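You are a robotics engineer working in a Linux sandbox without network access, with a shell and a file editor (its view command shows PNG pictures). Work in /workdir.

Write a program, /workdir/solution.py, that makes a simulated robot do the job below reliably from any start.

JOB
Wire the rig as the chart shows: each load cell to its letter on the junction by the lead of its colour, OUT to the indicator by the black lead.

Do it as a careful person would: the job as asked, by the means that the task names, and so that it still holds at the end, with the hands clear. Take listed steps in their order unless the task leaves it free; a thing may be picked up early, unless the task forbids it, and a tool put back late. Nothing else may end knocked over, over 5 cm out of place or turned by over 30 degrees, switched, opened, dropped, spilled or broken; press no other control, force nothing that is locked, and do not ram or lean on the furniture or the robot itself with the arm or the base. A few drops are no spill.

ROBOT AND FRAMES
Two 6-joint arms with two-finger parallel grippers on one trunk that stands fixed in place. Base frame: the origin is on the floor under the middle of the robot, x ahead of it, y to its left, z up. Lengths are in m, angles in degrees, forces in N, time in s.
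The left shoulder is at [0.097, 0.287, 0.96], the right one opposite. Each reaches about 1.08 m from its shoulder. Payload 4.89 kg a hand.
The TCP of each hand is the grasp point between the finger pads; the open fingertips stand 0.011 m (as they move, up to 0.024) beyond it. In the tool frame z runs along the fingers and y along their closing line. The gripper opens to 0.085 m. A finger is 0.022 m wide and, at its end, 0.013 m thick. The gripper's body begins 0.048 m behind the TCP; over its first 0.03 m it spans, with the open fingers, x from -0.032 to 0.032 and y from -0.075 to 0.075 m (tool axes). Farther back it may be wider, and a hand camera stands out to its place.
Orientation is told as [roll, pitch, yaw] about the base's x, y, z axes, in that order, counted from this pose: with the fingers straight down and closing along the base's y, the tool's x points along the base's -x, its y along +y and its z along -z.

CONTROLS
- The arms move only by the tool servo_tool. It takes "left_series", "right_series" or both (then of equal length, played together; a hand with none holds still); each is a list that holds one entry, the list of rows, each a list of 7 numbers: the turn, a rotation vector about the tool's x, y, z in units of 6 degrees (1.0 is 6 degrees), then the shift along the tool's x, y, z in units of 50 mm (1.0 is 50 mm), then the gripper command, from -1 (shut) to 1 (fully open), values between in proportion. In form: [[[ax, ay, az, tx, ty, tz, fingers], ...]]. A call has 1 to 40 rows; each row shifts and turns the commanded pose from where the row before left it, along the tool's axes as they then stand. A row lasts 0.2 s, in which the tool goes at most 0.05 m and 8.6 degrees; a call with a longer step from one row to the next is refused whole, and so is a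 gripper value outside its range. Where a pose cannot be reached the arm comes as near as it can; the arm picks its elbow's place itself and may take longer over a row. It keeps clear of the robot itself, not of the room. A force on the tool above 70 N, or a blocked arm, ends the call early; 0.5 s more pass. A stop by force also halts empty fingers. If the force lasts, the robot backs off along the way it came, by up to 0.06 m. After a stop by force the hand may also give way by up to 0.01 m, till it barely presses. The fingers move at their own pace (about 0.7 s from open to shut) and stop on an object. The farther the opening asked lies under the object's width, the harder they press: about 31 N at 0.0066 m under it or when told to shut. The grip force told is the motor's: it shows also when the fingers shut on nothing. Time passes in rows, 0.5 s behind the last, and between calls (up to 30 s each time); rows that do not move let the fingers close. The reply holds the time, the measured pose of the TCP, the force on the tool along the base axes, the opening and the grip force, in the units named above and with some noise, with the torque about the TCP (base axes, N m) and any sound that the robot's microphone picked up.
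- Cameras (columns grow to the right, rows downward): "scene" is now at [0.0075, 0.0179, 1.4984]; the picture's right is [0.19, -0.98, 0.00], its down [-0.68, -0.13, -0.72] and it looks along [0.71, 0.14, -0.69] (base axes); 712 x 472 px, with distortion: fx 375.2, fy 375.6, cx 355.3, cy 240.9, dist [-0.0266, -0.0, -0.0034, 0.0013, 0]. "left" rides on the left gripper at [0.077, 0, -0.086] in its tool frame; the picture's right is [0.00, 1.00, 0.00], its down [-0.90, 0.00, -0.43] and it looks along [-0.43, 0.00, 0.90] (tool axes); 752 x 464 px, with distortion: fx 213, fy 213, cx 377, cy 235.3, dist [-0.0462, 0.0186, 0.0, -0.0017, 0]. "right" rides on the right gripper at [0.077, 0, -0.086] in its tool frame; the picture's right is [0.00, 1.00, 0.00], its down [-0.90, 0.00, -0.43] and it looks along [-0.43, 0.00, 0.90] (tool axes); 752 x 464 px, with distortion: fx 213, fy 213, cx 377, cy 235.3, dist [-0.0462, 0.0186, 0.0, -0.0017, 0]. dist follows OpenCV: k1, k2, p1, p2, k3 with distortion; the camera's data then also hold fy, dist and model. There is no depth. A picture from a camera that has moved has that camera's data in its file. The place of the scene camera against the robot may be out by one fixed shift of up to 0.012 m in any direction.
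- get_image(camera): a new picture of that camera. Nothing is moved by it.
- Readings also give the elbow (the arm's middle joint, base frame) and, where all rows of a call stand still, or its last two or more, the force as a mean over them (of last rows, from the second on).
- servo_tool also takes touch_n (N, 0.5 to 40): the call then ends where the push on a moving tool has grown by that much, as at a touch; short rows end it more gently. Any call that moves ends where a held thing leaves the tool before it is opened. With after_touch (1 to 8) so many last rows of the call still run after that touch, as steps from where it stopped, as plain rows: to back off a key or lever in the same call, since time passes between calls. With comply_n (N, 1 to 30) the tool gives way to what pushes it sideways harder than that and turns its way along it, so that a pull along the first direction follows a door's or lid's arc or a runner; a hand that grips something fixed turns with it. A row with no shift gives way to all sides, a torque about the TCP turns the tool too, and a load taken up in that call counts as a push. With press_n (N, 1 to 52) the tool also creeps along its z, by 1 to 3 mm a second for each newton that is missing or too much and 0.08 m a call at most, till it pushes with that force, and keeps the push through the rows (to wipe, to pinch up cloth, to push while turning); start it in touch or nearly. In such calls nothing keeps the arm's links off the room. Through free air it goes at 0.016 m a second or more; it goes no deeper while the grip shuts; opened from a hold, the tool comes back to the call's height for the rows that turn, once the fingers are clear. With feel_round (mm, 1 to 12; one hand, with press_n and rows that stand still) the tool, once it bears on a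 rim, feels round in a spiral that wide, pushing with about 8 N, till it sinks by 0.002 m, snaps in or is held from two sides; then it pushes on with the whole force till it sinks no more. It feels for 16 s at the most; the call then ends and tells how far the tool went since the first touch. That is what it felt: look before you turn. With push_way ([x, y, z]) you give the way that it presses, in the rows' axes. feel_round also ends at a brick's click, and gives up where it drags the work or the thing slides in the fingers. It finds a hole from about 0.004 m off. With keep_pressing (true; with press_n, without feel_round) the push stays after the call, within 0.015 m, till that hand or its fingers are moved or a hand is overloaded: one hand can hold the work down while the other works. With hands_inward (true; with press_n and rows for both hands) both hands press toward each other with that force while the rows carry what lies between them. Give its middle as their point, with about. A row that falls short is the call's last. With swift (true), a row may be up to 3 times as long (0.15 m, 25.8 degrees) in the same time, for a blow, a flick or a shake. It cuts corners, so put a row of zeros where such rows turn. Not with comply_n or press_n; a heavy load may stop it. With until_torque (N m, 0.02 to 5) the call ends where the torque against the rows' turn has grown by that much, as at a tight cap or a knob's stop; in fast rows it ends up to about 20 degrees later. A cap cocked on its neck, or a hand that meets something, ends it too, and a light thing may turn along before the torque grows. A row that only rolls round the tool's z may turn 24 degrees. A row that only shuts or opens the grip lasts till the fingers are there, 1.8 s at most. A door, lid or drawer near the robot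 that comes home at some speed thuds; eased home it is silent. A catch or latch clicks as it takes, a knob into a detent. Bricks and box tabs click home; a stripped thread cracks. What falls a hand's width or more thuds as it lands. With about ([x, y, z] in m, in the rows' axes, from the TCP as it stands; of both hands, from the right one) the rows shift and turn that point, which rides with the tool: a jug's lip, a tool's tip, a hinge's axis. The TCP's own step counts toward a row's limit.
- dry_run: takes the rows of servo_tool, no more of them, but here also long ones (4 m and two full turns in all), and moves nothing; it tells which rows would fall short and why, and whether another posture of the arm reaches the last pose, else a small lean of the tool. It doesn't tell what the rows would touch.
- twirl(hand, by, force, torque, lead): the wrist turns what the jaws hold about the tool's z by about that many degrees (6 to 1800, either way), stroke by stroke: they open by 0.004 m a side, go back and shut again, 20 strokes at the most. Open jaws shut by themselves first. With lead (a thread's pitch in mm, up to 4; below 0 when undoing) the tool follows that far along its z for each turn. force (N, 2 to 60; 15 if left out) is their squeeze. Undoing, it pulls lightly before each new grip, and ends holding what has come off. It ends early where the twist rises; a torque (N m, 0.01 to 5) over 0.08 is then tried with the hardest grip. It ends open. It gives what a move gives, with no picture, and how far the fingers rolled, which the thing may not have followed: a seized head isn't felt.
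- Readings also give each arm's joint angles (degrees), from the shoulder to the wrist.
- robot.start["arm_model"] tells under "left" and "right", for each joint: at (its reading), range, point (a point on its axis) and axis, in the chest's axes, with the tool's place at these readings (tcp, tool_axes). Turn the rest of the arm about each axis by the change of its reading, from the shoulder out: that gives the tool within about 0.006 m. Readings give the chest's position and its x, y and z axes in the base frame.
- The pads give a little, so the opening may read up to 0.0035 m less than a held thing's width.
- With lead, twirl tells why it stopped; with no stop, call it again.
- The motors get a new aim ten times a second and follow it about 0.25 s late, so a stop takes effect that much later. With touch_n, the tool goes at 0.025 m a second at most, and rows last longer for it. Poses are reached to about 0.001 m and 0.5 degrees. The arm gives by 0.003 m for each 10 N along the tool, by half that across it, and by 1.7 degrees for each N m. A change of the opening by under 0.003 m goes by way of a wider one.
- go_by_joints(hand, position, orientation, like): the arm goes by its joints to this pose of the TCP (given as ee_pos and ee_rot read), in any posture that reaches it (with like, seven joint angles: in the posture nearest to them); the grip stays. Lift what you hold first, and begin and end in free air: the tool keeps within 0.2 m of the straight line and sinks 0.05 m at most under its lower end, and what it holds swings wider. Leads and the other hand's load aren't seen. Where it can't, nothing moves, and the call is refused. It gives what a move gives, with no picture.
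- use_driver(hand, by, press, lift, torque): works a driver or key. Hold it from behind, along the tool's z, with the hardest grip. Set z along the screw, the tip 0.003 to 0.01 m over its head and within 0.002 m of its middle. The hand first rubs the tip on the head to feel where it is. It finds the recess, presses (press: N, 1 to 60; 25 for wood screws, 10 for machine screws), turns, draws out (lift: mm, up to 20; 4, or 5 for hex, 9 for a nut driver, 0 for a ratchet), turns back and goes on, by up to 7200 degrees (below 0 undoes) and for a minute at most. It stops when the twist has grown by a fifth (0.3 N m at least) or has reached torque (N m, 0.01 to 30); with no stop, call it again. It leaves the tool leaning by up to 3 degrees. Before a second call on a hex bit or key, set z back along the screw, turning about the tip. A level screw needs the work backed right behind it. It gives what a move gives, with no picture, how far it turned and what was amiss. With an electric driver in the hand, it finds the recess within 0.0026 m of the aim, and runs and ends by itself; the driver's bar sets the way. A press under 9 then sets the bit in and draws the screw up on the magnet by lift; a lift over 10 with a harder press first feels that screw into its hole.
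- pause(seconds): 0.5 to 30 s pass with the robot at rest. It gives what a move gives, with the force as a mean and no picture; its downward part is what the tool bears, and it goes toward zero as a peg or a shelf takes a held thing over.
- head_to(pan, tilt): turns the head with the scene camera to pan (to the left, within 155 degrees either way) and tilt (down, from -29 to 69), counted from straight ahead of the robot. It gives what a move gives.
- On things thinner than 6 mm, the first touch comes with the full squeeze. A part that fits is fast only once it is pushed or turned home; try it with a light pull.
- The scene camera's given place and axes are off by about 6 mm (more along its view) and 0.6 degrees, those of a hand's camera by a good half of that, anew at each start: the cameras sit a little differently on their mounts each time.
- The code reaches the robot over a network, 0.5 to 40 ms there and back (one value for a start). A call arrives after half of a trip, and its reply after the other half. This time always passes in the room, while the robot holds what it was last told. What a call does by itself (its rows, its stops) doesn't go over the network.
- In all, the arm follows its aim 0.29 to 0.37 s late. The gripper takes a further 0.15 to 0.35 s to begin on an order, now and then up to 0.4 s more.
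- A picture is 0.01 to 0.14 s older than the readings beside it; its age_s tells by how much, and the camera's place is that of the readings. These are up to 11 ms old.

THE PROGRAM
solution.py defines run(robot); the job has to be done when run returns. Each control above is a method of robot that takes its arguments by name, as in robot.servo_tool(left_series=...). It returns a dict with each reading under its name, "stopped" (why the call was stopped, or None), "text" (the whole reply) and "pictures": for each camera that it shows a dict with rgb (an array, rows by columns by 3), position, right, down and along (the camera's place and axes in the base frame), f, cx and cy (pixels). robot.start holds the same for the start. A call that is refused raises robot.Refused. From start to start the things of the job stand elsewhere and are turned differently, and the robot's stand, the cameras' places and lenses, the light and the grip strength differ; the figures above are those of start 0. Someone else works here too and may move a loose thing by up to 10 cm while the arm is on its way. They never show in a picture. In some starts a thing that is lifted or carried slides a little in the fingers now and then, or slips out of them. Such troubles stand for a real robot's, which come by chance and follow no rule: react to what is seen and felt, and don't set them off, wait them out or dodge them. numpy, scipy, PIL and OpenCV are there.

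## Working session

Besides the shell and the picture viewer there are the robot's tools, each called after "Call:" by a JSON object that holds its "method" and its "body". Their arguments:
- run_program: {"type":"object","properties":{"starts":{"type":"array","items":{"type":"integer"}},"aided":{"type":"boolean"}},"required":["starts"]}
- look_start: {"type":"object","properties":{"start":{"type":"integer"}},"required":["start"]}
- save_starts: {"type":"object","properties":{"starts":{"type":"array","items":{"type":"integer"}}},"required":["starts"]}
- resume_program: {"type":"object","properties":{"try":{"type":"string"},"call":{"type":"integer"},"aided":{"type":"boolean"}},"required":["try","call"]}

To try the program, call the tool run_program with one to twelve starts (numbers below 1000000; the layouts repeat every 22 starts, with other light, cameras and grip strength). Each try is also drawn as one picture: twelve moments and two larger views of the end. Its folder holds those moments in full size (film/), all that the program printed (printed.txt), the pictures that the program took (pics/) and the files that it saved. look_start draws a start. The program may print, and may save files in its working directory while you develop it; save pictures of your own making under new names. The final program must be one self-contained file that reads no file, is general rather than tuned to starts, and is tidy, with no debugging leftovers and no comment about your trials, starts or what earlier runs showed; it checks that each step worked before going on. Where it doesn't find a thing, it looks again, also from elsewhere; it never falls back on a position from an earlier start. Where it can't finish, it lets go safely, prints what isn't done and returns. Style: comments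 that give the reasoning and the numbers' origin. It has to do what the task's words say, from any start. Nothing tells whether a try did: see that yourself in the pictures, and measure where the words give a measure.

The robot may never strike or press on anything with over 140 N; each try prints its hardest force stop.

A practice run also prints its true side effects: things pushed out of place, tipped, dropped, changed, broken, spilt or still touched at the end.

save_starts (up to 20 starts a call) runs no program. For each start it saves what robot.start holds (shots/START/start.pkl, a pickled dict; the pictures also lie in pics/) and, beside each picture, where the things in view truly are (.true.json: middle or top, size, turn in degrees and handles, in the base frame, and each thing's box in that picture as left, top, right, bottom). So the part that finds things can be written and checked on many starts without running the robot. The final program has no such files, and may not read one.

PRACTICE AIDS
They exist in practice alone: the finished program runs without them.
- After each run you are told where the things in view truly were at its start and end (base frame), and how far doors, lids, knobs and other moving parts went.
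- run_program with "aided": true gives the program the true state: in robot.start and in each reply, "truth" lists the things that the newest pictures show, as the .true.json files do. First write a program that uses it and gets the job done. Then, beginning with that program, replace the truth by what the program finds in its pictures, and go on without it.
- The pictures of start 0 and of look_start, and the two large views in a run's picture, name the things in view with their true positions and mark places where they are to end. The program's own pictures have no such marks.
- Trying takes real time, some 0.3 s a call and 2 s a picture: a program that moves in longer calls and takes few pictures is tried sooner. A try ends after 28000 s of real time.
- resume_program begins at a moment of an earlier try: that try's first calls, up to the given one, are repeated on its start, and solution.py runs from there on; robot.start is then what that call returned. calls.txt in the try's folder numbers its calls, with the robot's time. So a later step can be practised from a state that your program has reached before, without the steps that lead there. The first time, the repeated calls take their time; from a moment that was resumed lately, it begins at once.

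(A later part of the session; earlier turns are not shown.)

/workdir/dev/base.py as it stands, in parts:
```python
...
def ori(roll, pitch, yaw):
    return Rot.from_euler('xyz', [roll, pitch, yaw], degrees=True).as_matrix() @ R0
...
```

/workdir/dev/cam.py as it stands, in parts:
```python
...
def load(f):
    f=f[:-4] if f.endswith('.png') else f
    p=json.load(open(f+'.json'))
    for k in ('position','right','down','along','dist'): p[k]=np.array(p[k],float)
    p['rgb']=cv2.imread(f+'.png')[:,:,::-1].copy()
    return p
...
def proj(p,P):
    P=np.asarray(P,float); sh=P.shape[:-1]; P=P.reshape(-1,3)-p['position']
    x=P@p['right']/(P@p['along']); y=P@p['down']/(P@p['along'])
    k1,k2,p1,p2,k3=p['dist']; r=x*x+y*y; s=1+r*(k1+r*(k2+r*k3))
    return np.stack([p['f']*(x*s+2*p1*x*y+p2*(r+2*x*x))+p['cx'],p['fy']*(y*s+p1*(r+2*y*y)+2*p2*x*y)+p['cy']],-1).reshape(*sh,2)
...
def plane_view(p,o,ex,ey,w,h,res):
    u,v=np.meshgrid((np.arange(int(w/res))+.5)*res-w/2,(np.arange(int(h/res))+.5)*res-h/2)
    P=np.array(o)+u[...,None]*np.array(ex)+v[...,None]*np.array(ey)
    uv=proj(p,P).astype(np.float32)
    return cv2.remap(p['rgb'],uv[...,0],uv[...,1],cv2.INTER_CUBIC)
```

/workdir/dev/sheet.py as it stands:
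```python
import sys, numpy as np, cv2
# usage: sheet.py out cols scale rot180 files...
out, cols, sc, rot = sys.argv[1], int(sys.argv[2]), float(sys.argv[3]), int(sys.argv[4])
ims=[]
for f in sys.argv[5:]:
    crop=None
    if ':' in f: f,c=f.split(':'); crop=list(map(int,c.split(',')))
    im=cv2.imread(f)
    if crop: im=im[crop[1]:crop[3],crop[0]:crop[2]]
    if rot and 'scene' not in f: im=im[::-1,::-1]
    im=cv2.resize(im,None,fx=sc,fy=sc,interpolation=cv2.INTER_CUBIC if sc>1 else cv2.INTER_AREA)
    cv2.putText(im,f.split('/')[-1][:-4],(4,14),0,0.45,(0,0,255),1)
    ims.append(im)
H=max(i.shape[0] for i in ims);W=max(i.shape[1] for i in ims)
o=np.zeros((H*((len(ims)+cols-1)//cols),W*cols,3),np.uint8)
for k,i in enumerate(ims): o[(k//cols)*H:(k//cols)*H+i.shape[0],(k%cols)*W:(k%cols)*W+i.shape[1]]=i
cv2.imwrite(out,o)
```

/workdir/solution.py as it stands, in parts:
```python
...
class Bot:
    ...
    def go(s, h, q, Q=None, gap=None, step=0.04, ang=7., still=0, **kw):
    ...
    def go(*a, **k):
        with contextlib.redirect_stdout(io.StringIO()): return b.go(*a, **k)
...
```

```bash
cd /workdir; grep tip runs/008_start0/printed.txt | cut -c1-110 | head -8
```

```text
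(0, 0, 0, 0) tip [10.1 -0.1 -0.3] [-0.8, 0.5, -0.5] snap [([0.88, 0.28, 0.78], 90)] ['heard: snap', 'stopped i
(1.5, 0, 0, 0) tip [10.3  0.2 -0.6] [-1.0, 0.0, -2.2] snap [([0.88, 0.28, 0.78], 90)] ['heard: snap', 'stopped
(-1.5, 0, 0, 0) tip [10.4  0.  -0.6] [-2.7, 2.2, 0.2] snap [([0.88, 0.28, 0.78], 91)] ['heard: snap', 'stopped
(0, 1.5, 0, 0) tip [10.3 -0.2 -0.2] [-1.2, 0.9, -1.3] snap [([0.88, 0.28, 0.78], 90)] ['heard: snap', 'stopped
(0, -2, 0, 0) tip [10.3  0.2 -1.5] [-0.9, -0.7, 2.7] snap [([0.88, 0.28, 0.779], 92)] ['heard: snap', 'stopped
(2.5, 0, 0, 0) tip [10.1 -0.2 -1.4] [-1.1, -3.4, -0.6] snap [([0.88, 0.28, 0.779], 92)] ['heard: snap', 'stopp
(-2.5, 0, 0, 0) tip [ 1.2 -2.9 -2.1] [-2.4, 0.1, -0.2] None [([0.871, 0.277, 0.779], 92)] ['stopped in row 8 (
(0, 2.5, 0, 0) tip [10.4 -0.1 -0.7] [-1.0, 1.3, -2.5] snap [([0.88, 0.28, 0.78], 90)] ['heard: snap', 'stopped
```

```bash
cd /workdir; cat >> dev/cam.py <<'E'
from scipy.spatial.transform import Rotation as Rot
def fix(p,c):
    A=np.stack([p['right'],p['down'],p['along']],1)
    q=dict(p);q['position']=p['position']+A@c[:3];B=A@Rot.from_rotvec(c[3:]).as_matrix()
    q['right'],q['down'],q['along']=B.T
    return q
CL0=np.r_[np.array([4.74,-3.18,4.34])/1000,np.radians([0.29,0,0.13])]
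CR0=np.r_[np.array([-0.48,-0.58,7.13])/1000,np.radians([-0.14,0.4,-0.59])]
def grid(im,res,w,h,step=0.01):
    im=im.copy();o=im.copy()
    for k in range(-int(w/2/step),int(w/2/step)+1):
        x=int(round((k*step+w/2)/res-.5));cv2.line(o,(x,0),(x,9999),(255,0,255) if k%5==0 else (0,255,255),1)
    for k in range(-int(h/2/step),int(h/2/step)+1):
        y=int(round((k*step+h/2)/res-.5));cv2.line(o,(0,y),(9999,y),(255,0,255) if k%5==0 else (0,255,255),1)
    return cv2.addWeighted(im,0.75,o,0.25,0)
E
cat > tmp/t3.py <<'E'
import sys,glob; sys.path.insert(0,'dev')
from cam import *
from PIL import Image
L=[fix(load(f),CL0) for f in sorted(glob.glob('runs/006_start0/pics/*_left.png'))[1:]]
R=[fix(load(f),CR0) for f in sorted(glob.glob('runs/006_start0/pics/*_right.png'))[1:]]
res=0.0005
a=grid(plane_view(L[0],[0.8948,0.28,0.79],[0,-1,0],[0,0,-1],0.7,0.16,res),res,0.7,0.16)
b=grid(plane_view(R[0],[0.8948,0.03,0.79],[0,-1,0],[0,0,-1],0.7,0.16,res),res,0.7,0.16)
p=fix(load('runs/004_start0/pics/003_left'),CL0)
c=grid(plane_view(p,[0.8948+0.03,0.28,0.742],[0,-1,0],[-1,0,0],0.7,0.16,res),res,0.7,0.16)
d=grid(plane_view(p,[0.8948+0.03,0.28,0.812],[0,-1,0],[-1,0,0],0.7,0.16,res),res,0.7,0.16)
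Image.fromarray(np.vstack([a,b,c,d])).save('tmp/a.png')
E
python3 tmp/t3.py
```

```text
(no output)
```

View /workdir/tmp/a.png

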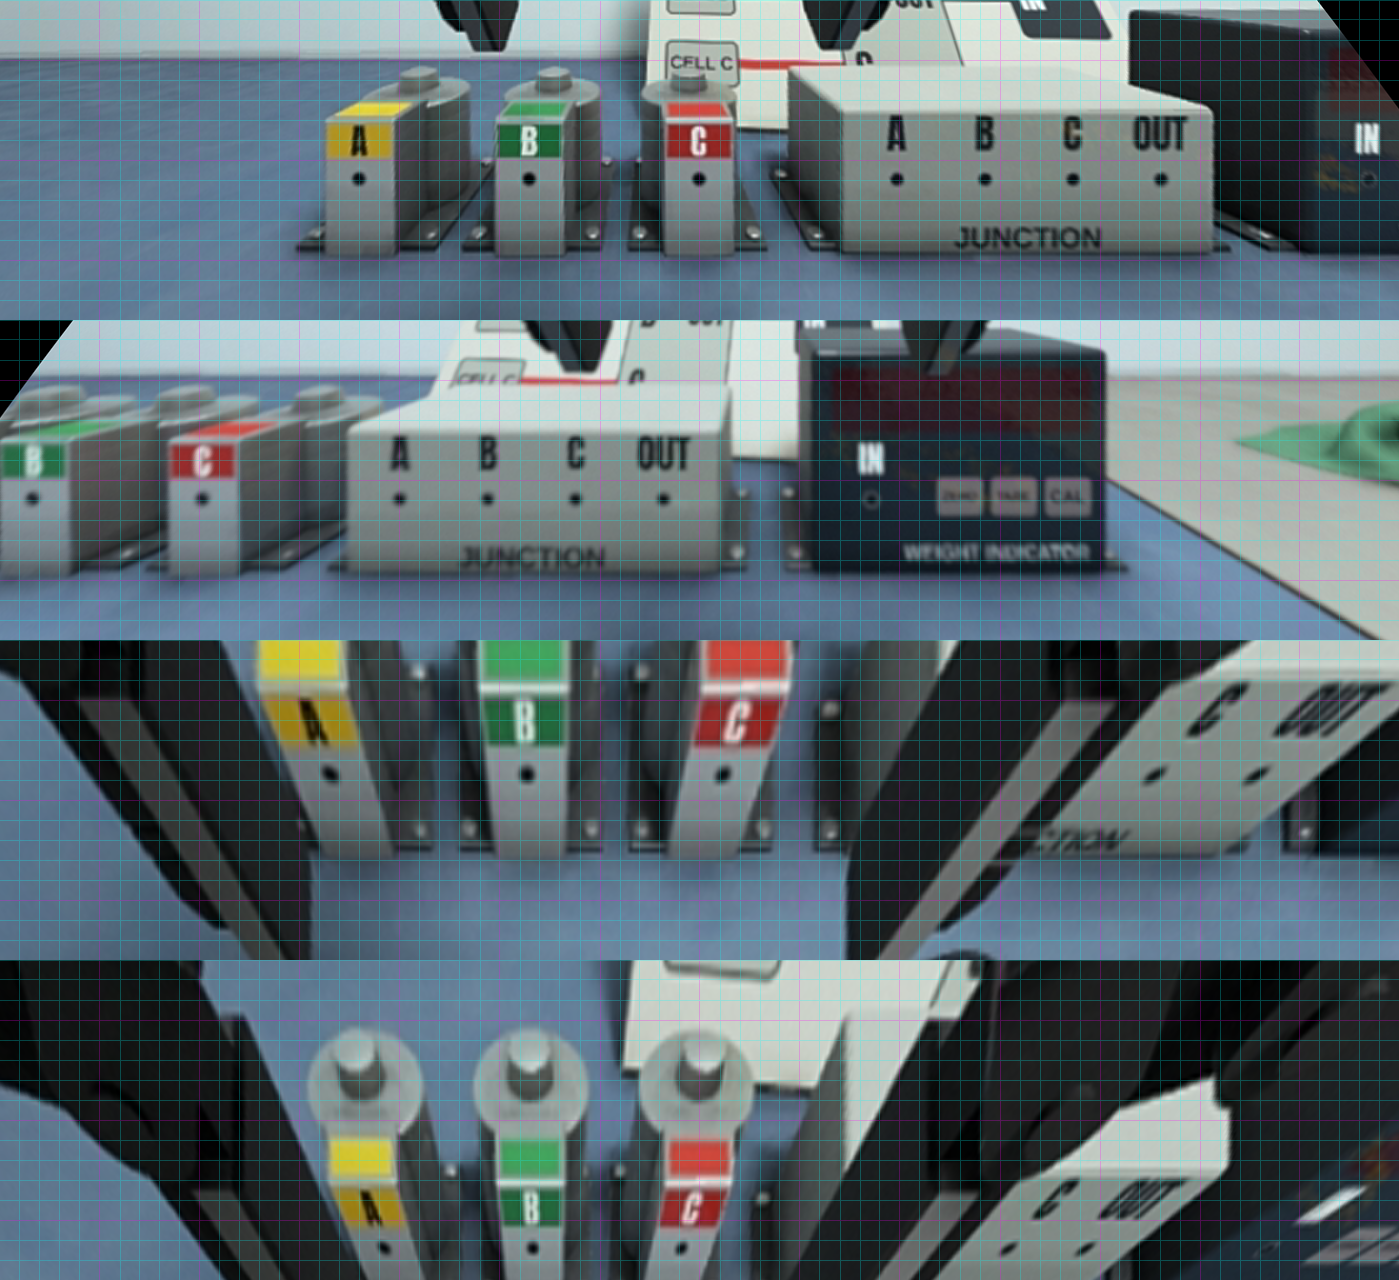

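```bash
cd /workdir
cat > tmp/t4.py <<'E'
import sys,pickle,time; sys.path.insert(0,'dev')
from cam import *
from PIL import Image
from scipy import ndimage as ndi
V=np.array([0.170,0.085,0,-0.099,-0.143,-0.187,-0.231,-0.335])
def tints(rgb):
    c=rgb.astype(np.float32); r,g,b=c[...,0],c[...,1],c[...,2]; s=r+g+b+30
    return np.stack([(np.minimum(r,g)-b)/s/0.30,(g-np.maximum(r,b))/s/0.20,(r-np.maximum(g,b))/s/0.42],-1)
def find(p):
    res=0.003; xs=np.arange(0.55,1.25,res); ys=np.arange(-0.5,0.9,res)
    X,Y=np.meshgrid(xs,ys,indexing='ij')
    uv=proj(p,np.stack([X,Y,X*0+0.81],-1)).astype(np.float32)
    top=cv2.remap(p['rgb'],uv[...,0],uv[...,1],cv2.INTER_LINEAR)
    t=np.clip(tints(top),0,1); t=cv2.blur(t,(9,11)); viv=t.max(2)
    g=top.astype(np.float32).mean(2); g=g/np.percentile(g[g>0],70)
    best=(-9,)
    for yaw in np.radians(np.arange(-30,31,1.5)):
        n=np.array([np.cos(yaw),np.sin(yaw)]); l=np.array([-n[1],n[0]])
        def at(m,d,v):
            o=(d*n+v*l)/res
            return cv2.warpAffine(m,np.array([[1,0,o[1]],[0,1,o[0]]]),m.shape[1::-1],flags=cv2.INTER_LINEAR|cv2.WARP_INVERSE_MAP)
        tags=[at(t,0.002,v) for v in V[:3]]
        tags=np.array(tags)
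        s=tags.max(3).sum(0)+tags.max(0).sum(-1)-sum(at(viv,0.002,v+0.0425) for v in (0.17,0.085,0,-0.085))
        s+=sum(np.minimum(at(g,0.008,v),1)-np.minimum(at(g,-0.016,v),1) for v in V[3:7])*0.3
        s+=sum(np.minimum(at(g,0.03,v),1) for v in V[3:7])*0.2-sum(np.minimum(at(g,0.0,v),1) for v in (-0.36,-0.40,-0.43))*0.2
        i=np.unravel_index(s.argmax(),s.shape)
        if s[i]>best[0]: best=(s[i],xs[i[0]],ys[i[1]],yaw,tags[(slice(None),)+i].argmax(1))
    return best
rows=[]
for s in range(22):
    p=pickle.load(open(f'shots/{s}/start.pkl','rb'))['pictures']['scene']
    t0=time.time();b=find(p); print(s,np.round(b[:3],3),round(np.degrees(b[3]),1),b[4],round(time.time()-t0,1))
    n=np.array([np.cos(b[3]),np.sin(b[3]),0]); l=np.array([-n[1],n[0],0])
    im=plane_view(p,np.array([b[1],b[2],0.79])-0.12*l,-l,[0,0,-1],0.7,0.11,0.001)
    for v in V: cv2.circle(im,(int((0.35-0.12-v)*1000),65),9,(255,0,255),1)
    rows.append(im)
Image.fromarray(np.hstack([np.vstack(rows[:11]),np.vstack(rows[11:])])).save('tmp/a.png')
E
python3 tmp/t4.py
```

```text
0 [4.617 0.907 0.292] 1.5 [0 1 2] 2.0
1 [4.596 0.898 0.283] 1.5 [0 1 2] 2.3
2 [4.554 0.916 0.283] 1.5 [0 1 2] 2.2
3 [3.596 0.925 0.331] 1.5 [0 1 2] 2.0
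4 [4.648 0.907 0.268] 1.5 [0 1 2] 2.3
5 [4.41  0.913 0.229] 1.5 [0 1 2] 2.1
6 [4.659 0.901 0.238] 0.0 [0 1 2] 2.1
7 [2.667 0.901 0.238] 0.0 [1 1 2] 2.2
8 [4.561 0.892 0.289] 1.5 [0 1 2] 2.2
9 [4.312 0.898 0.319] 0.0 [0 1 2] 2.3
10 [4.302 0.886 0.277] 3.0 [0 1 2] 2.2
11 [4.735 0.901 0.376] 0.0 [0 1 2] 2.1
12 [3.627 0.889 0.235] 1.5 [1 1 2] 2.1
13 [4.405 0.922 0.286] 1.5 [0 1 2] 2.2
14 [4.677 0.895 0.349] 0.0 [0 1 2] 2.2
15 [4.816 0.901 0.277] 1.5 [0 1 2] 2.0
16 [3.514 0.907 0.271] 1.5 [0 1 2] 2.1
17 [3.498 0.901 0.328] 0.0 [0 1 2] 2.3
18 [4.343 0.886 0.256] 0.0 [0 1 2] 2.3
19 [4.591 0.865 0.28 ] 1.5 [0 1 2] 2.2
20 [4.577 0.904 0.283] 1.5 [0 1 2] 1.9
21 [4.632 0.901 0.334] 0.0 [0 1 2] 2.3
```

View /workdir/tmp/a.png

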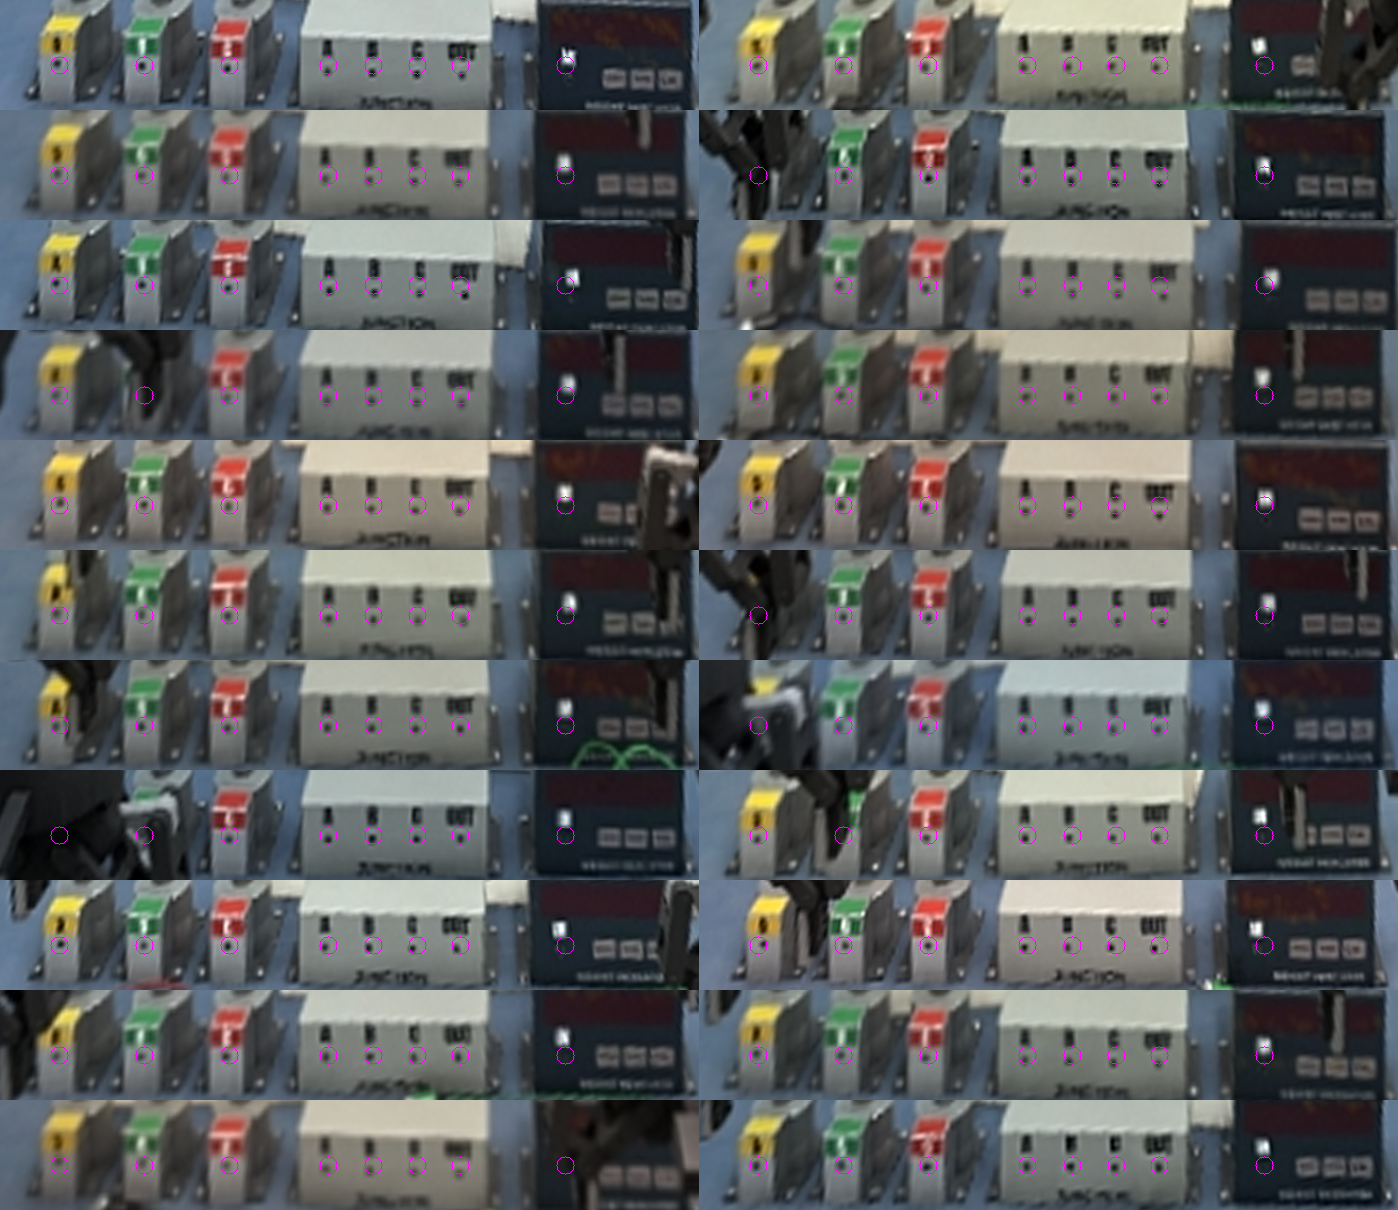

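```bash
cd /workdir; mkdir -p src
cat > src/1_base.py <<'E'
"""Wires the three-cell weighing rig."""
import itertools
from dataclasses import dataclass

import cv2
import numpy as np
from scipy.optimize import least_squares
from scipy.spatial.transform import Rotation

# ------------------------------------------------------------------ the parts
# Sizes in m, measured with the calibrated hand cameras.  Rig frame: origin on
# the table under the third cell's socket, x into the rig's front, y to the left.
SOCKET_Y = np.array([0.170, 0.085, 0.0, -0.099, -0.143, -0.187, -0.231, -0.335])
SOCKET_NAMES = ("the left cell", "the middle cell", "the right cell",
                "junction A", "junction B", "junction C", "OUT", "the indicator")
OUT, INDICATOR = 6, 7
SOCKET_Z = 0.040
TAG_Z = 0.060                  # middle of a cell's colour tag
BENCH_Z = 0.74                 # usual bench height: only a first guess, then measured
COLOURS = ("yellow", "green", "red", "black")
BLACK, METAL = 3, 4            # layers of Picture.layers, after the three tints
UP = np.array([0.0, 0.0, 1.0])
FINGERS_DOWN = np.diag([-1.0, 1.0, -1.0])
FULL_GAP = 0.085


class Trouble(Exception):
    """The job cannot go on."""


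def unit(v):
    return v / np.linalg.norm(v, axis=-1, keepdims=True)


def wrap(degrees):
    return (degrees + 180) % 360 - 180


def turn(axes, *degrees):
    return Rotation.from_euler(axes, degrees if len(axes) > 1 else degrees[0], degrees=True).as_matrix()


def tool_axes(heading, lean=0.0, roll=0.0, rise=0.0):
    """Tool axes for something long that points along `heading` and `rise`s.

    The fingers close across it, point forward by `lean` and are rolled about it.
    """
    return turn("ZYXY"[:3], heading, -rise, roll) @ turn("y", -lean) @ FINGERS_DOWN


def ramp(values, low, high):
    return np.clip((values - low) / (high - low), 0, 1)


# -------------------------------------------------------------------- pictures
class Picture:
    """A picture with its camera; `mount` is the camera's shift and turn on its holder."""

    def __init__(self, data, mount=np.zeros(6)):
        self.data = data
        self.rgb = np.ascontiguousarray(data["rgb"])
        axes = np.stack([data["right"], data["down"], data["along"]], 1)
        self.position = data["position"] + axes @ mount[:3]
        self.axes = axes @ Rotation.from_rotvec(mount[3:]).as_matrix()

    def project(self, points):
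        """Pixels of base points; far outside the picture for those that are not before the lens."""
        d = self.data
        c = (points - self.position) @ self.axes
        depth = np.maximum(c[..., 2], 1e-6)
        x, y = c[..., 0] / depth, c[..., 1] / depth
        r = x * x + y * y
        k1, k2, p1, p2, k3 = d.get("dist", np.zeros(5))
        s = 1 + r * (k1 + r * (k2 + r * k3))
        u = d["f"] * (x * s + 2 * p1 * x * y + p2 * (r + 2 * x * x)) + d["cx"]
        v = d.get("fy", d["f"]) * (y * s + 2 * p2 * x * y + p1 * (r + 2 * y * y)) + d["cy"]
        # Beyond 68 degrees off the axis (r > 6) the lens model folds back.
        return np.where((r < 6)[..., None], np.stack([u, v], -1), -1e3)

    def sample(self, points, image=None):
        """The picture's (or a layer's) values at an array of points; 0 outside it."""
        uv = self.project(points).astype(np.float32)
        image = self.rgb if image is None else image
        flat = uv.reshape(-1, uv.shape[-2], 2)
        values = cv2.remap(image, flat[..., 0], flat[..., 1], cv2.INTER_LINEAR)
        return values.reshape(uv.shape[:-1] + image.shape[2:])


def tints(rgb):
    """How yellow, green and red each pixel is; 1 is a tag's or a plug's full colour."""
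    r, g, b = np.moveaxis(rgb.astype(np.float32), -1, 0)
    total = r + g + b + 30     # the 30 keeps the grain of dark pixels from looking coloured
    return np.stack([(np.minimum(r, g) - b) / 0.30, (g - np.maximum(r, b)) / 0.20,
                     (r - np.maximum(g, b)) / 0.42], -1) / total[..., None]


def lattice(first, second):
    """All sums of a row of `first` and a row of `second`, as a 2-d array of points."""
    return np.asarray(first)[:, None] + np.asarray(second)[None]


# ------------------------------------------------------------------------ arms
class Arm:
    """One arm: its readings, its reach, its moves and its camera."""

    def __init__(self, robot, side, readings):
        self.robot, self.side, self.readings = robot, side, readings
        self.mount = np.zeros(6)
        self.gap = FULL_GAP        # the opening last asked for
        self.heard = ""
        model = robot.start["arm_model"][side]
        point, axis = np.array(model["point"]), np.array(model["axis"])
        self.base = np.array(robot.start["chest position"]) + point[0]

        def in_plane(v):
            return np.linalg.norm(v - (v @ axis[1]) * axis[1])
        self.length = in_plane(point[3] - point[1]) + in_plane(point[4] - point[3])
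        self.sideways = (point[5] - point[0]) @ axis[1]
        self.wrist_link = in_plane(point[6] - point[5] - ((point[6] - point[5]) @ axis[6]) * axis[6])
        self.hand_link = abs((np.array(model["tcp"]) - point[5]) @ axis[6])

    def read(self, name):
        return np.array(self.readings[f"{self.side}_{name}"], float)

    @property
    def position(self):
        return self.read("ee_pos")

    @property
    def axes(self):
        return turn("xyz", *self.read("ee_rot")) @ FINGERS_DOWN

    def posture(self, position, axes):
        """The arm's bearing (degrees) at a tool pose, and how far (m) it is from stretched out."""
        wrist = position - self.hand_link * axes[:, 2] - self.base
        bearing = np.arctan2(wrist[1], wrist[0]) - np.arcsin(self.sideways / np.hypot(*wrist[:2]))
        across = np.array([-np.sin(bearing), np.cos(bearing), 0])
        forearm_end = wrist - self.sideways * across - self.wrist_link * unit(np.cross(axes[:, 2], across))
        return np.degrees(bearing), self.length - np.linalg.norm(forearm_end)

    def angles(self, position, axes):
        """Roll, pitch and yaw, the yaw counted the way round that the last joint can go."""
        roll, pitch, yaw = Rotation.from_matrix(axes @ FINGERS_DOWN).as_euler("xyz", degrees=True)
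        bearing = self.posture(position, axes)[0]
        return np.array([roll, pitch, bearing + wrap(yaw - bearing)])

    def reaches(self, position, axes):
        """Within 12 mm of stretched out the elbow moves wildly; the last joint ends at 175 degrees."""
        bearing, spare = self.posture(position, axes)
        return spare > 0.012 and abs(self.angles(position, axes)[2] - bearing) < 165

    def note(self, reply):
        self.readings.update({k: v for k, v in reply.items() if k.startswith(("left_", "right_"))})
        self.heard += " " + str(reply.get("heard") or "")
        return reply["stopped"]

    def move(self, *poses, gap=None, step=0.045, still=0, **options):
        """Goes through (position, axes) poses in rows of `step`; returns why it stopped, if it did."""
        if gap is not None:
            self.gap = gap
        fingers = float(np.clip(2 * self.gap / FULL_GAP - 1, -1, 1))
        position, axes = self.position, self.axes
        rows = []
        for goal, goal_axes in poses:
            start, first, last = position, self.angles(position, axes), self.angles(goal, goal_axes)
            count = int(max(np.linalg.norm(goal - start) / step, np.abs(last - first).sum() / 8)) + 1
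            for share in np.arange(1, count + 1) / count:
                there = start + share * (goal - start)
                new = turn("xyz", *(first + share * (last - first))) @ FINGERS_DOWN
                spin = np.degrees(Rotation.from_matrix(axes.T @ new).as_rotvec())
                rows.append([*(spin / 6).tolist(), *((there - position) @ axes / 0.05).tolist(), fingers])
                position, axes = there, new
        rows += [[0.0] * 6 + [fingers]] * still
        for i in range(0, len(rows), 40):
            stopped = self.note(self.robot.servo_tool(**{self.side + "_series": [rows[i:i + 40]]}, **options))
            if stopped:
                return stopped
        return None

    def set_gap(self, gap):
        self.move(gap=gap, still=1)

    def look(self):
        """A picture lags its readings by up to 0.14 s, so the arm first comes to rest."""
        self.note(self.robot.pause(seconds=0.5))
        return Picture(self.robot.get_image(camera=self.side)["pictures"][self.side], self.mount)


E
sed -i 's/"ZYXY"\[:3\]/"ZYX"/' src/1_base.py
cat > src/2_rig.py <<'E'
# --------------------------------------------------------------------- the rig
@dataclass
class Rig:
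    origin: np.ndarray
    yaw: float

    def __post_init__(self):
        self.axes = turn("z", self.yaw)

    def to_base(self, points):
        return self.origin + np.asarray(points, float) @ self.axes.T

    def to_rig(self, points):
        return (np.asarray(points, float) - self.origin) @ self.axes

    def socket(self, index):
        return self.to_base([0, SOCKET_Y[index], SOCKET_Z])

    def pose(self, point, heading=0.0, lean=0.0, roll=0.0):
        return self.to_base(point), tool_axes(self.yaw + heading, lean, roll)


def spot_rig(picture):
    """The rig, to about 2 cm, in the head camera's picture, or None.

    Seen from above at the height of their tops, the cells are three patches of
    different colours with bare gaps, the junction is light and the indicator dark.
    """
    cell = 0.004
    xs, ys = np.arange(0.5, 1.25, cell), np.arange(-0.7, 1.0, cell)
    level = BENCH_Z + 0.07
    top = picture.sample(lattice(np.outer(xs, [1, 0, 0]), np.outer(ys, [0, 1, 0]) + level * UP))
    colour = cv2.blur(np.clip(tints(top), 0, 1), (7, 9))
    vivid, grey = colour.max(2), top.astype(np.float32).mean(2)
    light = np.minimum(grey / np.percentile(grey[grey > 0], 70), 1)
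    best, rig = 3.3, None      # the rig in full view scores about 4.5, the bare room about 2.5
    for yaw in range(-30, 31, 2):
        axes = turn("z", yaw)[:2, :2]

        def at(layer, x, y):
            down, right = axes @ [x, y] / cell
            return cv2.warpAffine(layer, np.array([[1, 0, right], [0, 1, down]]), layer.shape[1::-1],
                                  flags=cv2.INTER_LINEAR | cv2.WARP_INVERSE_MAP)
        tags = np.array([at(colour, 0.002, y) for y in SOCKET_Y[:3]])
        score = tags.max(3).sum(0) + tags.max(0).sum(2)
        score -= sum(at(vivid, 0.002, y) for y in np.arange(-0.5, 3) * SOCKET_Y[1])
        for y in SOCKET_Y[3:7]:
            score += 0.3 * (at(light, 0.008, y) - at(light, -0.016, y)) + 0.2 * at(light, 0.03, y)
        score -= 0.2 * sum(at(light, 0, SOCKET_Y[INDICATOR] - y) for y in (0.025, 0.065, 0.095))
        i, j = np.unravel_index(score.argmax(), score.shape)
        if score[i, j] > best:
            best, rig = score[i, j], Rig(np.array([xs[i], ys[j], BENCH_Z]), float(yaw))
    return rig


def front_view(picture, rig, y, half_width, half_height, cell):
    """The rig's front around socket height as if seen square on, with the point of each pixel."""
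    across, down = (np.arange(-round(h / cell), round(h / cell) + 1) * cell for h in (half_width, half_height))
    points = rig.to_base(lattice(np.outer(SOCKET_Z - down, UP), np.outer(y - across, [0, 1, 0])))
    return picture.sample(points, picture.rgb.astype(np.float32).mean(2)), points


def hole_match(grey, cell, dark_front=False):
    """Likeness (up to 1) to a socket: a dark 6.4 mm dot or, on a dark front, its bright rim."""
    n = int(0.0075 / cell)
    radius = np.hypot(*np.mgrid[-n:n + 1, -n:n + 1]) * cell
    if dark_front:
        pattern = np.exp(-((radius - 0.0038) / 0.0009) ** 2) - 0.3 * (radius < 0.0028)
    else:
        pattern = ramp(radius, 0.0027, 0.0037)
    return np.pad(cv2.matchTemplate(grey, pattern.astype(np.float32), cv2.TM_CCOEFF_NORMED), n)


def match_row(picture, rig):
    """Shifts and turns a rough rig till its row of sockets lies on a hand picture's dots; or None."""
    cell = 0.001
    best, found = 0.7, None    # mean likeness of the best five of the seven dots
    ys = SOCKET_Y[:INDICATOR]
    middle = ys.mean()
    for yaw, forward in itertools.product(np.arange(-6, 6.1, 1.0), np.arange(-0.04, 0.041, 0.002)):
        axes = turn("z", rig.yaw + yaw)
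        trial = Rig(rig.to_base([forward, middle, 0]) - middle * axes[:, 1], rig.yaw + yaw)
        grey, points = front_view(picture, trial, middle, 0.26, 0.035, cell)
        match = hole_match(grey, cell)
        row = np.sort([np.roll(match, round((y - middle) / cell), 1)[:, 220:301] for y in ys], 0)[2:].mean(0)
        i, j = np.unravel_index(row.argmax(), row.shape)
        if row[i, j] > best:
            best = row[i, j]
            found = Rig(points[i, 220 + j] - middle * axes[:, 1] - SOCKET_Z * UP, trial.yaw)
    return found


def find_hole(picture, rig, index, within):
    """The pixel of an empty socket within so far of where the rig has it, or None."""
    sight = rig.socket(index) - picture.position
    if unit(sight) @ rig.axes[:, 0] < 0.55 or np.linalg.norm(sight) > 0.36:
        return None            # too slanted or too small (under 4 pixels) to be exact
    cell = 0.0004
    grey, points = front_view(picture, rig, SOCKET_Y[index], within + 0.0075, within + 0.0075, cell)
    match = hole_match(grey, cell, index == INDICATOR)
    i, j = np.unravel_index(match.argmax(), match.shape)
    if match[i, j] < (0.75 if index == INDICATOR else 0.88):
        return None

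    def summit(a, b, c):
        return np.clip((a - c) / (2 * (a - 2 * b + c)), -0.5, 0.5)
    point = (points[i, j] + summit(*match[i - 1:i + 2, j]) * (points[1, 0] - points[0, 0])
             + summit(*match[i, j - 1:j + 2]) * (points[0, 1] - points[0, 0]))
    return picture.project(point)


def calibrate(views, rig):
    """Fits the rig's place and both cameras' mounts to the sockets seen in (arm, picture) views.

    A mount's error turns with the hand while the sockets stay, so views from
    hands turned different ways tell the two apart.
    """
    arms = list(dict.fromkeys(arm for arm, _ in views))
    for within in (0.012, 0.004):
        seen = []
        for arm, picture in views:
            picture = Picture(picture.data, arm.mount)
            holes = {k: find_hole(picture, rig, k, within) for k in range(len(SOCKET_Y))}
            holes = {k: pixel for k, pixel in holes.items() if pixel is not None}
            if holes:
                seen.append((arms.index(arm), picture.data, list(holes), np.array(list(holes.values()))))
        if not seen:
            return rig, 0, np.inf

        def misses(x):
            trial, mounts = Rig(x[:3], np.degrees(x[3])), x[4:].reshape(-1, 6)
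            sockets = np.array([trial.socket(k) for k in range(len(SOCKET_Y))])
            pixels = [Picture(data, mounts[a]).project(sockets[ks]) - uv for a, data, ks, uv in seen]
            # A dot is good to 0.15 pixels; a mount is off by about 4 mm and 0.4 degrees.
            return np.concatenate([np.ravel(np.vstack(pixels)) / 0.15, np.ravel(mounts / np.repeat([0.004, 0.007], 3))])
        start = np.concatenate([rig.origin, [np.radians(rig.yaw)]] + [arm.mount for arm in arms])
        fit = least_squares(misses, start, loss="soft_l1", f_scale=2, x_scale=0.001)
        rig = Rig(fit.x[:3], np.degrees(fit.x[3]))
        for arm, mount in zip(arms, fit.x[4:].reshape(-1, 6)):
            arm.mount = mount
    good_views = min(sum(a == i and len(ks) > 2 for a, _, ks, _ in seen) for i in range(len(arms)))
    return rig, good_views, np.median(np.abs(fit.fun[:-6 * len(arms)])) * 0.15


E
cat > dev/tail_survey.py <<'E'
import time, pickle
def run(robot):
    rd = dict(robot.start)
    L, R = Arm(robot, 'left', rd), Arm(robot, 'right', rd)
    park = lambda a: (a.base + [0.45, 0.22*np.sign(a.base[1]) if a.side == 'left' else 0, 0.1], tool_axes(0))
    L.move(park(L)); R.move(park(R))
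    pic = Picture(robot.get_image(camera='scene')['pictures']['scene'])
    rig = spot_rig(pic); print('coarse', rig)
    L.move(rig.pose([-0.11, -0.03, 0.14], 0, 45))
    p = L.look(); t = time.time(); rig = match_row(p, rig); print('row', rig, time.time()-t)
    views = [(L, p)]
    for pt, o in [([-0.09, -0.10, 0.13], (35, 35, 0)), ([-0.09, 0.03, 0.13], (-35, 35, 0)), ([-0.10, 0.04, 0.12], (0, 8, 0)), ([-0.09, -0.15, 0.13], (0, 35, -30)), ([-0.09, -0.25, 0.12], (0, 35, 30))]:
        ps = rig.pose(pt, *o); print(L.posture(*ps))
        L.move(ps); views.append((L, L.look()))
    print(calibrate(views, rig))
    rig = calibrate(views, rig)[0]
    shots = []
    def shot(a, tag):
        a.note(robot.pause(seconds=0.5)); r = robot.get_image(camera=a.side)
        shots.append(dict(tag=tag, side=a.side, data=r['pictures'][a.side], truth=r.get('truth'), pos=a.position, axes=a.axes, gap=float(a.read('finger_gap'))))
        return r.get('truth')
    for y in (-0.28, -0.05, 0.18):
        ps = rig.pose([-0.10, y, 0.18], 0, 5, 0); print(L.posture(*ps))
        L.move(ps); shot(L, 'over')
    T = robot.get_image(camera='scene')['truth']
    tr = {}
    for s in shots+[dict(truth=T)]:
        for t in s['truth']: tr[(t['name'], tuple(t['centre']))] = t
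    for c in ('black', 'red'):
        lead = [t for t in tr.values() if t['name'] == c+' lead'][0]
        pl = [t for t in tr.values() if t['name'] == c+' plug'][0]
        ce = np.array(pl['centre']); end = min(np.array(lead['corners']), key=lambda e: np.linalg.norm(e-ce))
        h = np.degrees(np.arctan2(*(ce-end)[1::-1]))
        ax = tool_axes(h, 10)
        pos = ce + [0, 0, 0.09] + 0.02*unit(ce-end)
        if L.reaches(pos, ax) and rig.to_rig(pos)[0] < -0.06: L.move((pos, ax), gap=0.034); shot(L, 'close')
    L.move((L.position+[0, 0, 0.1], L.axes), park(L))
    for pt, o in [([-0.10, -0.28, 0.13], (0, 45, 0)), ([-0.09, -0.30, 0.13], (35, 35, 0)), ([-0.10, -0.22, 0.13], (10, 35, -30)), ([-0.11, -0.32, 0.14], (15, 15, 0))]:
        ps = rig.pose(pt, *o); print(R.posture(*ps))
        R.move(ps); views.append((R, R.look()))
    R.move(rig.pose([-0.10, -0.35, 0.18], 0, 5, 0)); shot(R, 'over')
    t = time.time(); rig, n, e = calibrate(views, rig); print(rig, n, e, time.time()-t)
    for a in (L, R): print(a.side, (a.mount[:3]*1000).round(1), np.degrees(a.mount[3:]).round(2))
    pickle.dump(dict(shots=shots, rig=(rig.origin, rig.yaw), mounts={'left': L.mount, 'right': R.mount}, views=[(a.side, p.data) for a, p in views], scene=pic.data, truth=list(tr.values())), open('survey.pkl', 'wb'))
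E
cat > dev/build.sh <<'E'
#!/bin/bash
cd /workdir; cat src/*.py "$@" > solution.py; python3 -c "import ast;ast.parse(open('solution.py').read())" && wc -l solution.py
E
chmod +x dev/build.sh; dev/build.sh dev/tail_survey.py; python3 - <<'E'
import pickle,sys,types
sys.path.insert(0,'/workdir')
import solution as S
st=pickle.load(open('/workdir/shots/0/start.pkl','rb'))
r=types.SimpleNamespace(start=st)
for side in ('left','right'):
    a=S.Arm(r,side,dict(st)); print(a.base,a.length,a.sideways,a.wrist_link,a.hand_link,a.posture(a.position,a.axes),st[side+'_joint angles'])
import numpy as np
print(np.sqrt(.425**2+.392**2+2*.425*.392*np.cos(np.radians([98.5,100.4]))))
print(S.spot_rig(S.Picture(st['pictures']['scene'])))
E
```

```text
376 solution.py
[0.06   0.4199 0.9601] 0.8170111316388728 -0.13399414 0.10005596790981432 0.24209999999999998 (np.float64(15.590168124908798), np.float64(0.2829912383771146)) [-15.6, -0.7, 0.0, 98.5, 97.8, 90.0, -15.6]
[ 0.06   -0.4201  0.9601] 0.8169938894992052 0.13403273 0.09995180929419284 0.24210975999999998 (np.float64(12.533405178521303), np.float64(0.29318373132690756)) [12.5, 4.6, 0.0, 100.4, 104.9, 90.0, 12.5]
[0.53389035 0.52358382]
Rig(origin=array([0.908, 0.292, 0.74 ]), yaw=2.0)
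```

Call:
{"method": "run_program", "body": {"starts": [1,11], "aided": true}}

```text
start 1: the program ran to its end; ended at 78 s after 53 calls; force stops 0; side effects: none; picture: runs/009_start1/film.png
truly, at the start (base frame, m): red lead middle [0.765, 0.208, 0.745]; red plug middle [0.69, 0.315, 0.748], turned 25.0 degrees; red plug middle [0.736, 0.329, 0.748], turned 23.0 degrees; black lead middle [0.806, 0.268, 0.743]; black plug middle [0.791, 0.391, 0.748], turned -4.0 degrees; black plug middle [0.843, 0.386, 0.748], turned 173.0 degrees; yellow lead middle [0.712, -0.165, 0.743]; yellow plug middle [0.687, -0.029, 0.748], turned 0.0 degrees; yellow plug middle [0.739, -0.029, 0.748], turned 0.0 degrees; green lead middle [0.766, -0.014, 0.743]; green plug middle [0.726, 0.119, 0.748], turned 167.0 degrees; green plug middle [0.775, 0.106, 0.748], turned -13.0 degrees
truly, at the end (base frame, m): red lead middle [0.765, 0.208, 0.745]; red plug middle [0.69, 0.315, 0.748], turned 25.0 degrees; red plug middle [0.736, 0.329, 0.748], turned 23.0 degrees; black lead middle [0.806, 0.268, 0.743]; black plug middle [0.791, 0.391, 0.748], turned -4.0 degrees; black plug middle [0.843, 0.386, 0.748], turned 173.0 degrees; yellow lead middle [0.712, -0.165, 0.743]; yellow plug middle [0.687, -0.029, 0.748], turned 0.0 degrees; yellow plug middle [0.739, -0.029, 0.748], turned 0.0 degrees; green lead middle [0.766, -0.014, 0.743]; green plug middle [0.726, 0.119, 0.748], turned 167.0 degrees; green plug middle [0.775, 0.106, 0.748], turned -13.0 degrees
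coarse Rig(origin=array([0.9  , 0.284, 0.74 ]), yaw=2.0)
row Rig(origin=array([0.89402406, 0.27875605, 0.739     ]), yaw=np.float64(0.0)) 10.823955774307251
(np.float64(-16.06780998950722), np.float64(0.21029015077196744))
(np.float64(9.386143282326737), np.float64(0.28603379590893674))
(np.float64(2.6854821270996254), np.float64(0.20822568282156761))
(np.float64(-5.432064042988981), np.float64(0.2719736175843769))
(np.float64(-29.121659929573138), np.float64(0.1408847567694853))
(Rig(origin=array([0.89463114, 0.28060036, 0.73936937]), yaw=np.float64(-0.07165517863069944)), 6, np.float64(0.058529577353738205))
(np.float64(-21.13406281921921), np.float64(0.07481355014496582))
(np.float64(-4.40160627545857), np.float64(0.16192528884338886))
(np.float64(14.068217462105661), np.float64(0.18445667438229796))
(np.float64(25.789133832060557), np.float64(0.20121428595038937))
(np.float64(16.080067500587617), np.float64(0.20356780280709907))
(np.float64(34.074783102558605), np.float64(0.1141843553303803))
(np.float64(18.58677442867939), np.float64(0.15610838698453633))
Rig(origin=array([0.89457185, 0.28054006, 0.73943571]), yaw=np.float64(-0.10525460515051395)) 3 0.07261004868129817 1.900205373764038
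left [1.3 1.1 2. ] [ 0.09 -0.13  0.19]
right [1.4 0.8 0.6] [-0.36 -0.07  0.19]

start 11: the program ran to its end; ended at 77 s after 50 calls; force stops 0; side effects: none; picture: runs/009_start11/film.png
truly, at the start (base frame, m): red lead middle [0.7, 0.405, 0.743]; red plug middle [0.669, 0.53, 0.748], turned 2.0 degrees; red plug middle [0.721, 0.532, 0.748], turned 2.0 degrees; black lead middle [0.845, 0.342, 0.743]; black plug middle [0.834, 0.465, 0.748], turned -7.0 degrees; black plug middle [0.885, 0.459, 0.748], turned -6.0 degrees; yellow lead middle [0.675, 0.083, 0.743]; yellow plug middle [0.684, 0.226, 0.748], turned -35.0 degrees; yellow plug middle [0.726, 0.196, 0.748], turned -35.0 degrees; green lead middle [0.859, 0.106, 0.743]; green plug middle [0.812, 0.227, 0.748], turned -164.0 degrees; green plug middle [0.862, 0.242, 0.748], turned 16.0 degrees
truly, at the end (base frame, m): red lead middle [0.7, 0.405, 0.743]; red plug middle [0.669, 0.53, 0.748], turned 2.0 degrees; red plug middle [0.721, 0.532, 0.748], turned 2.0 degrees; black lead middle [0.845, 0.342, 0.743]; black plug middle [0.834, 0.465, 0.748], turned -7.0 degrees; black plug middle [0.885, 0.459, 0.748], turned -6.0 degrees; yellow lead middle [0.675, 0.083, 0.743]; yellow plug middle [0.684, 0.226, 0.748], turned -35.0 degrees; yellow plug middle [0.726, 0.196, 0.748], turned -35.0 degrees; green lead middle [0.859, 0.106, 0.743]; green plug middle [0.812, 0.227, 0.748], turned -164.0 degrees; green plug middle [0.862, 0.242, 0.748], turned 16.0 degrees; wiring chart middle [1.116, 0.169, 0.873], turned -87.0 degrees; knurled weight top middle [0.3, 0.885, 0.768], turned 90.0 degrees
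coarse Rig(origin=array([0.9  , 0.376, 0.74 ]), yaw=0.0)
row Rig(origin=array([0.89499229, 0.37499134, 0.735     ]), yaw=np.float64(-1.0)) 11.169538736343384
(np.float64(-7.766463069731123), np.float64(0.2505768016091954))
(np.float64(18.297901857617084), np.float64(0.28299477477543766))
(np.float64(10.794685700111083), np.float64(0.21474359343140115))
(np.float64(4.021230447442188), np.float64(0.29923486289519796))
(np.float64(-22.22364692090353), np.float64(0.20157537355596622))
(Rig(origin=array([0.89493978, 0.38031368, 0.73992852]), yaw=np.float64(0.039906327394703865)), 6, np.float64(0.0691539177139191))
(np.float64(-14.253929499109192), np.float64(0.11888317987261832))
(np.float64(3.575779147396331), np.float64(0.1800748559817722))
(np.float64(21.7403400953357), np.float64(0.17227081715359238))
(np.float64(32.63391826445339), np.float64(0.1377842978366557))
(np.float64(23.499002261574955), np.float64(0.1506244376474022))
(np.float64(39.55737786631638), np.float64(0.0436477890585909))
(np.float64(25.411336278198082), np.float64(0.10257673137768264))
Rig(origin=array([0.8948685 , 0.38022984, 0.73996214]), yaw=np.float64(-0.007881229831609406)) 4 0.09001727096473644 1.9479081630706787
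left [ 4.7  3.4 -1.1] [-0.31  0.27 -0.18]
right [ 0.2 -0.2  2.6] [-0.23 -0.14  0.04]
```

```bash
cd /workdir; python3 - <<'E'
s=open('src/2_rig.py').read()
a=s.index('def match_row'); b=s.index('def find_hole')
s=s[:a]+'''def match_row(picture, rig):
    """Shifts and turns a rough rig till its row of sockets lies on a hand picture's dots; or None."""
    cell, half_width, half_height = 0.001, 0.32, 0.06
    middle = SOCKET_Y[:INDICATOR].mean()
    match = hole_match(front_view(picture, rig, middle, half_width, half_height, cell)[0], cell)
    camera = rig.to_rig(picture.position)
    shifts = np.array(list(itertools.product(np.arange(-0.04, 0.04, 0.002), np.arange(-0.03, 0.03, 0.0015),
                                             np.arange(-0.024, 0.024, 0.0015)))) + [0, middle, 0]
    best, found = 0.7, None    # mean likeness of the best five of the seven dots
    for yaw in np.arange(-6, 6.1, 0.75):
        along = turn("z", yaw)[:, 1]
        sights = lattice(shifts, np.outer(SOCKET_Y[:INDICATOR] - middle, along) + SOCKET_Z * UP) - camera
        on_front = camera - sights * camera[0] / sights[..., :1]
        rows = np.rint((SOCKET_Z + half_height - on_front[..., 2]) / cell).astype(int)
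        columns = np.rint((middle + half_width - on_front[..., 1]) / cell).astype(int)
        scores = np.sort(match[rows.clip(0, len(match) - 1), columns.clip(0, match.shape[1] - 1)])[:, 2:].mean(1)
        if scores.max() > best:
            best, found = scores.max(), Rig(rig.to_base(shifts[scores.argmax()] - middle * along), rig.yaw + yaw)
    return found


'''+s[b:]
open('src/2_rig.py','w').write(s)
E
dev/build.sh dev/tail_survey.py
```

```text
378 solution.py
```

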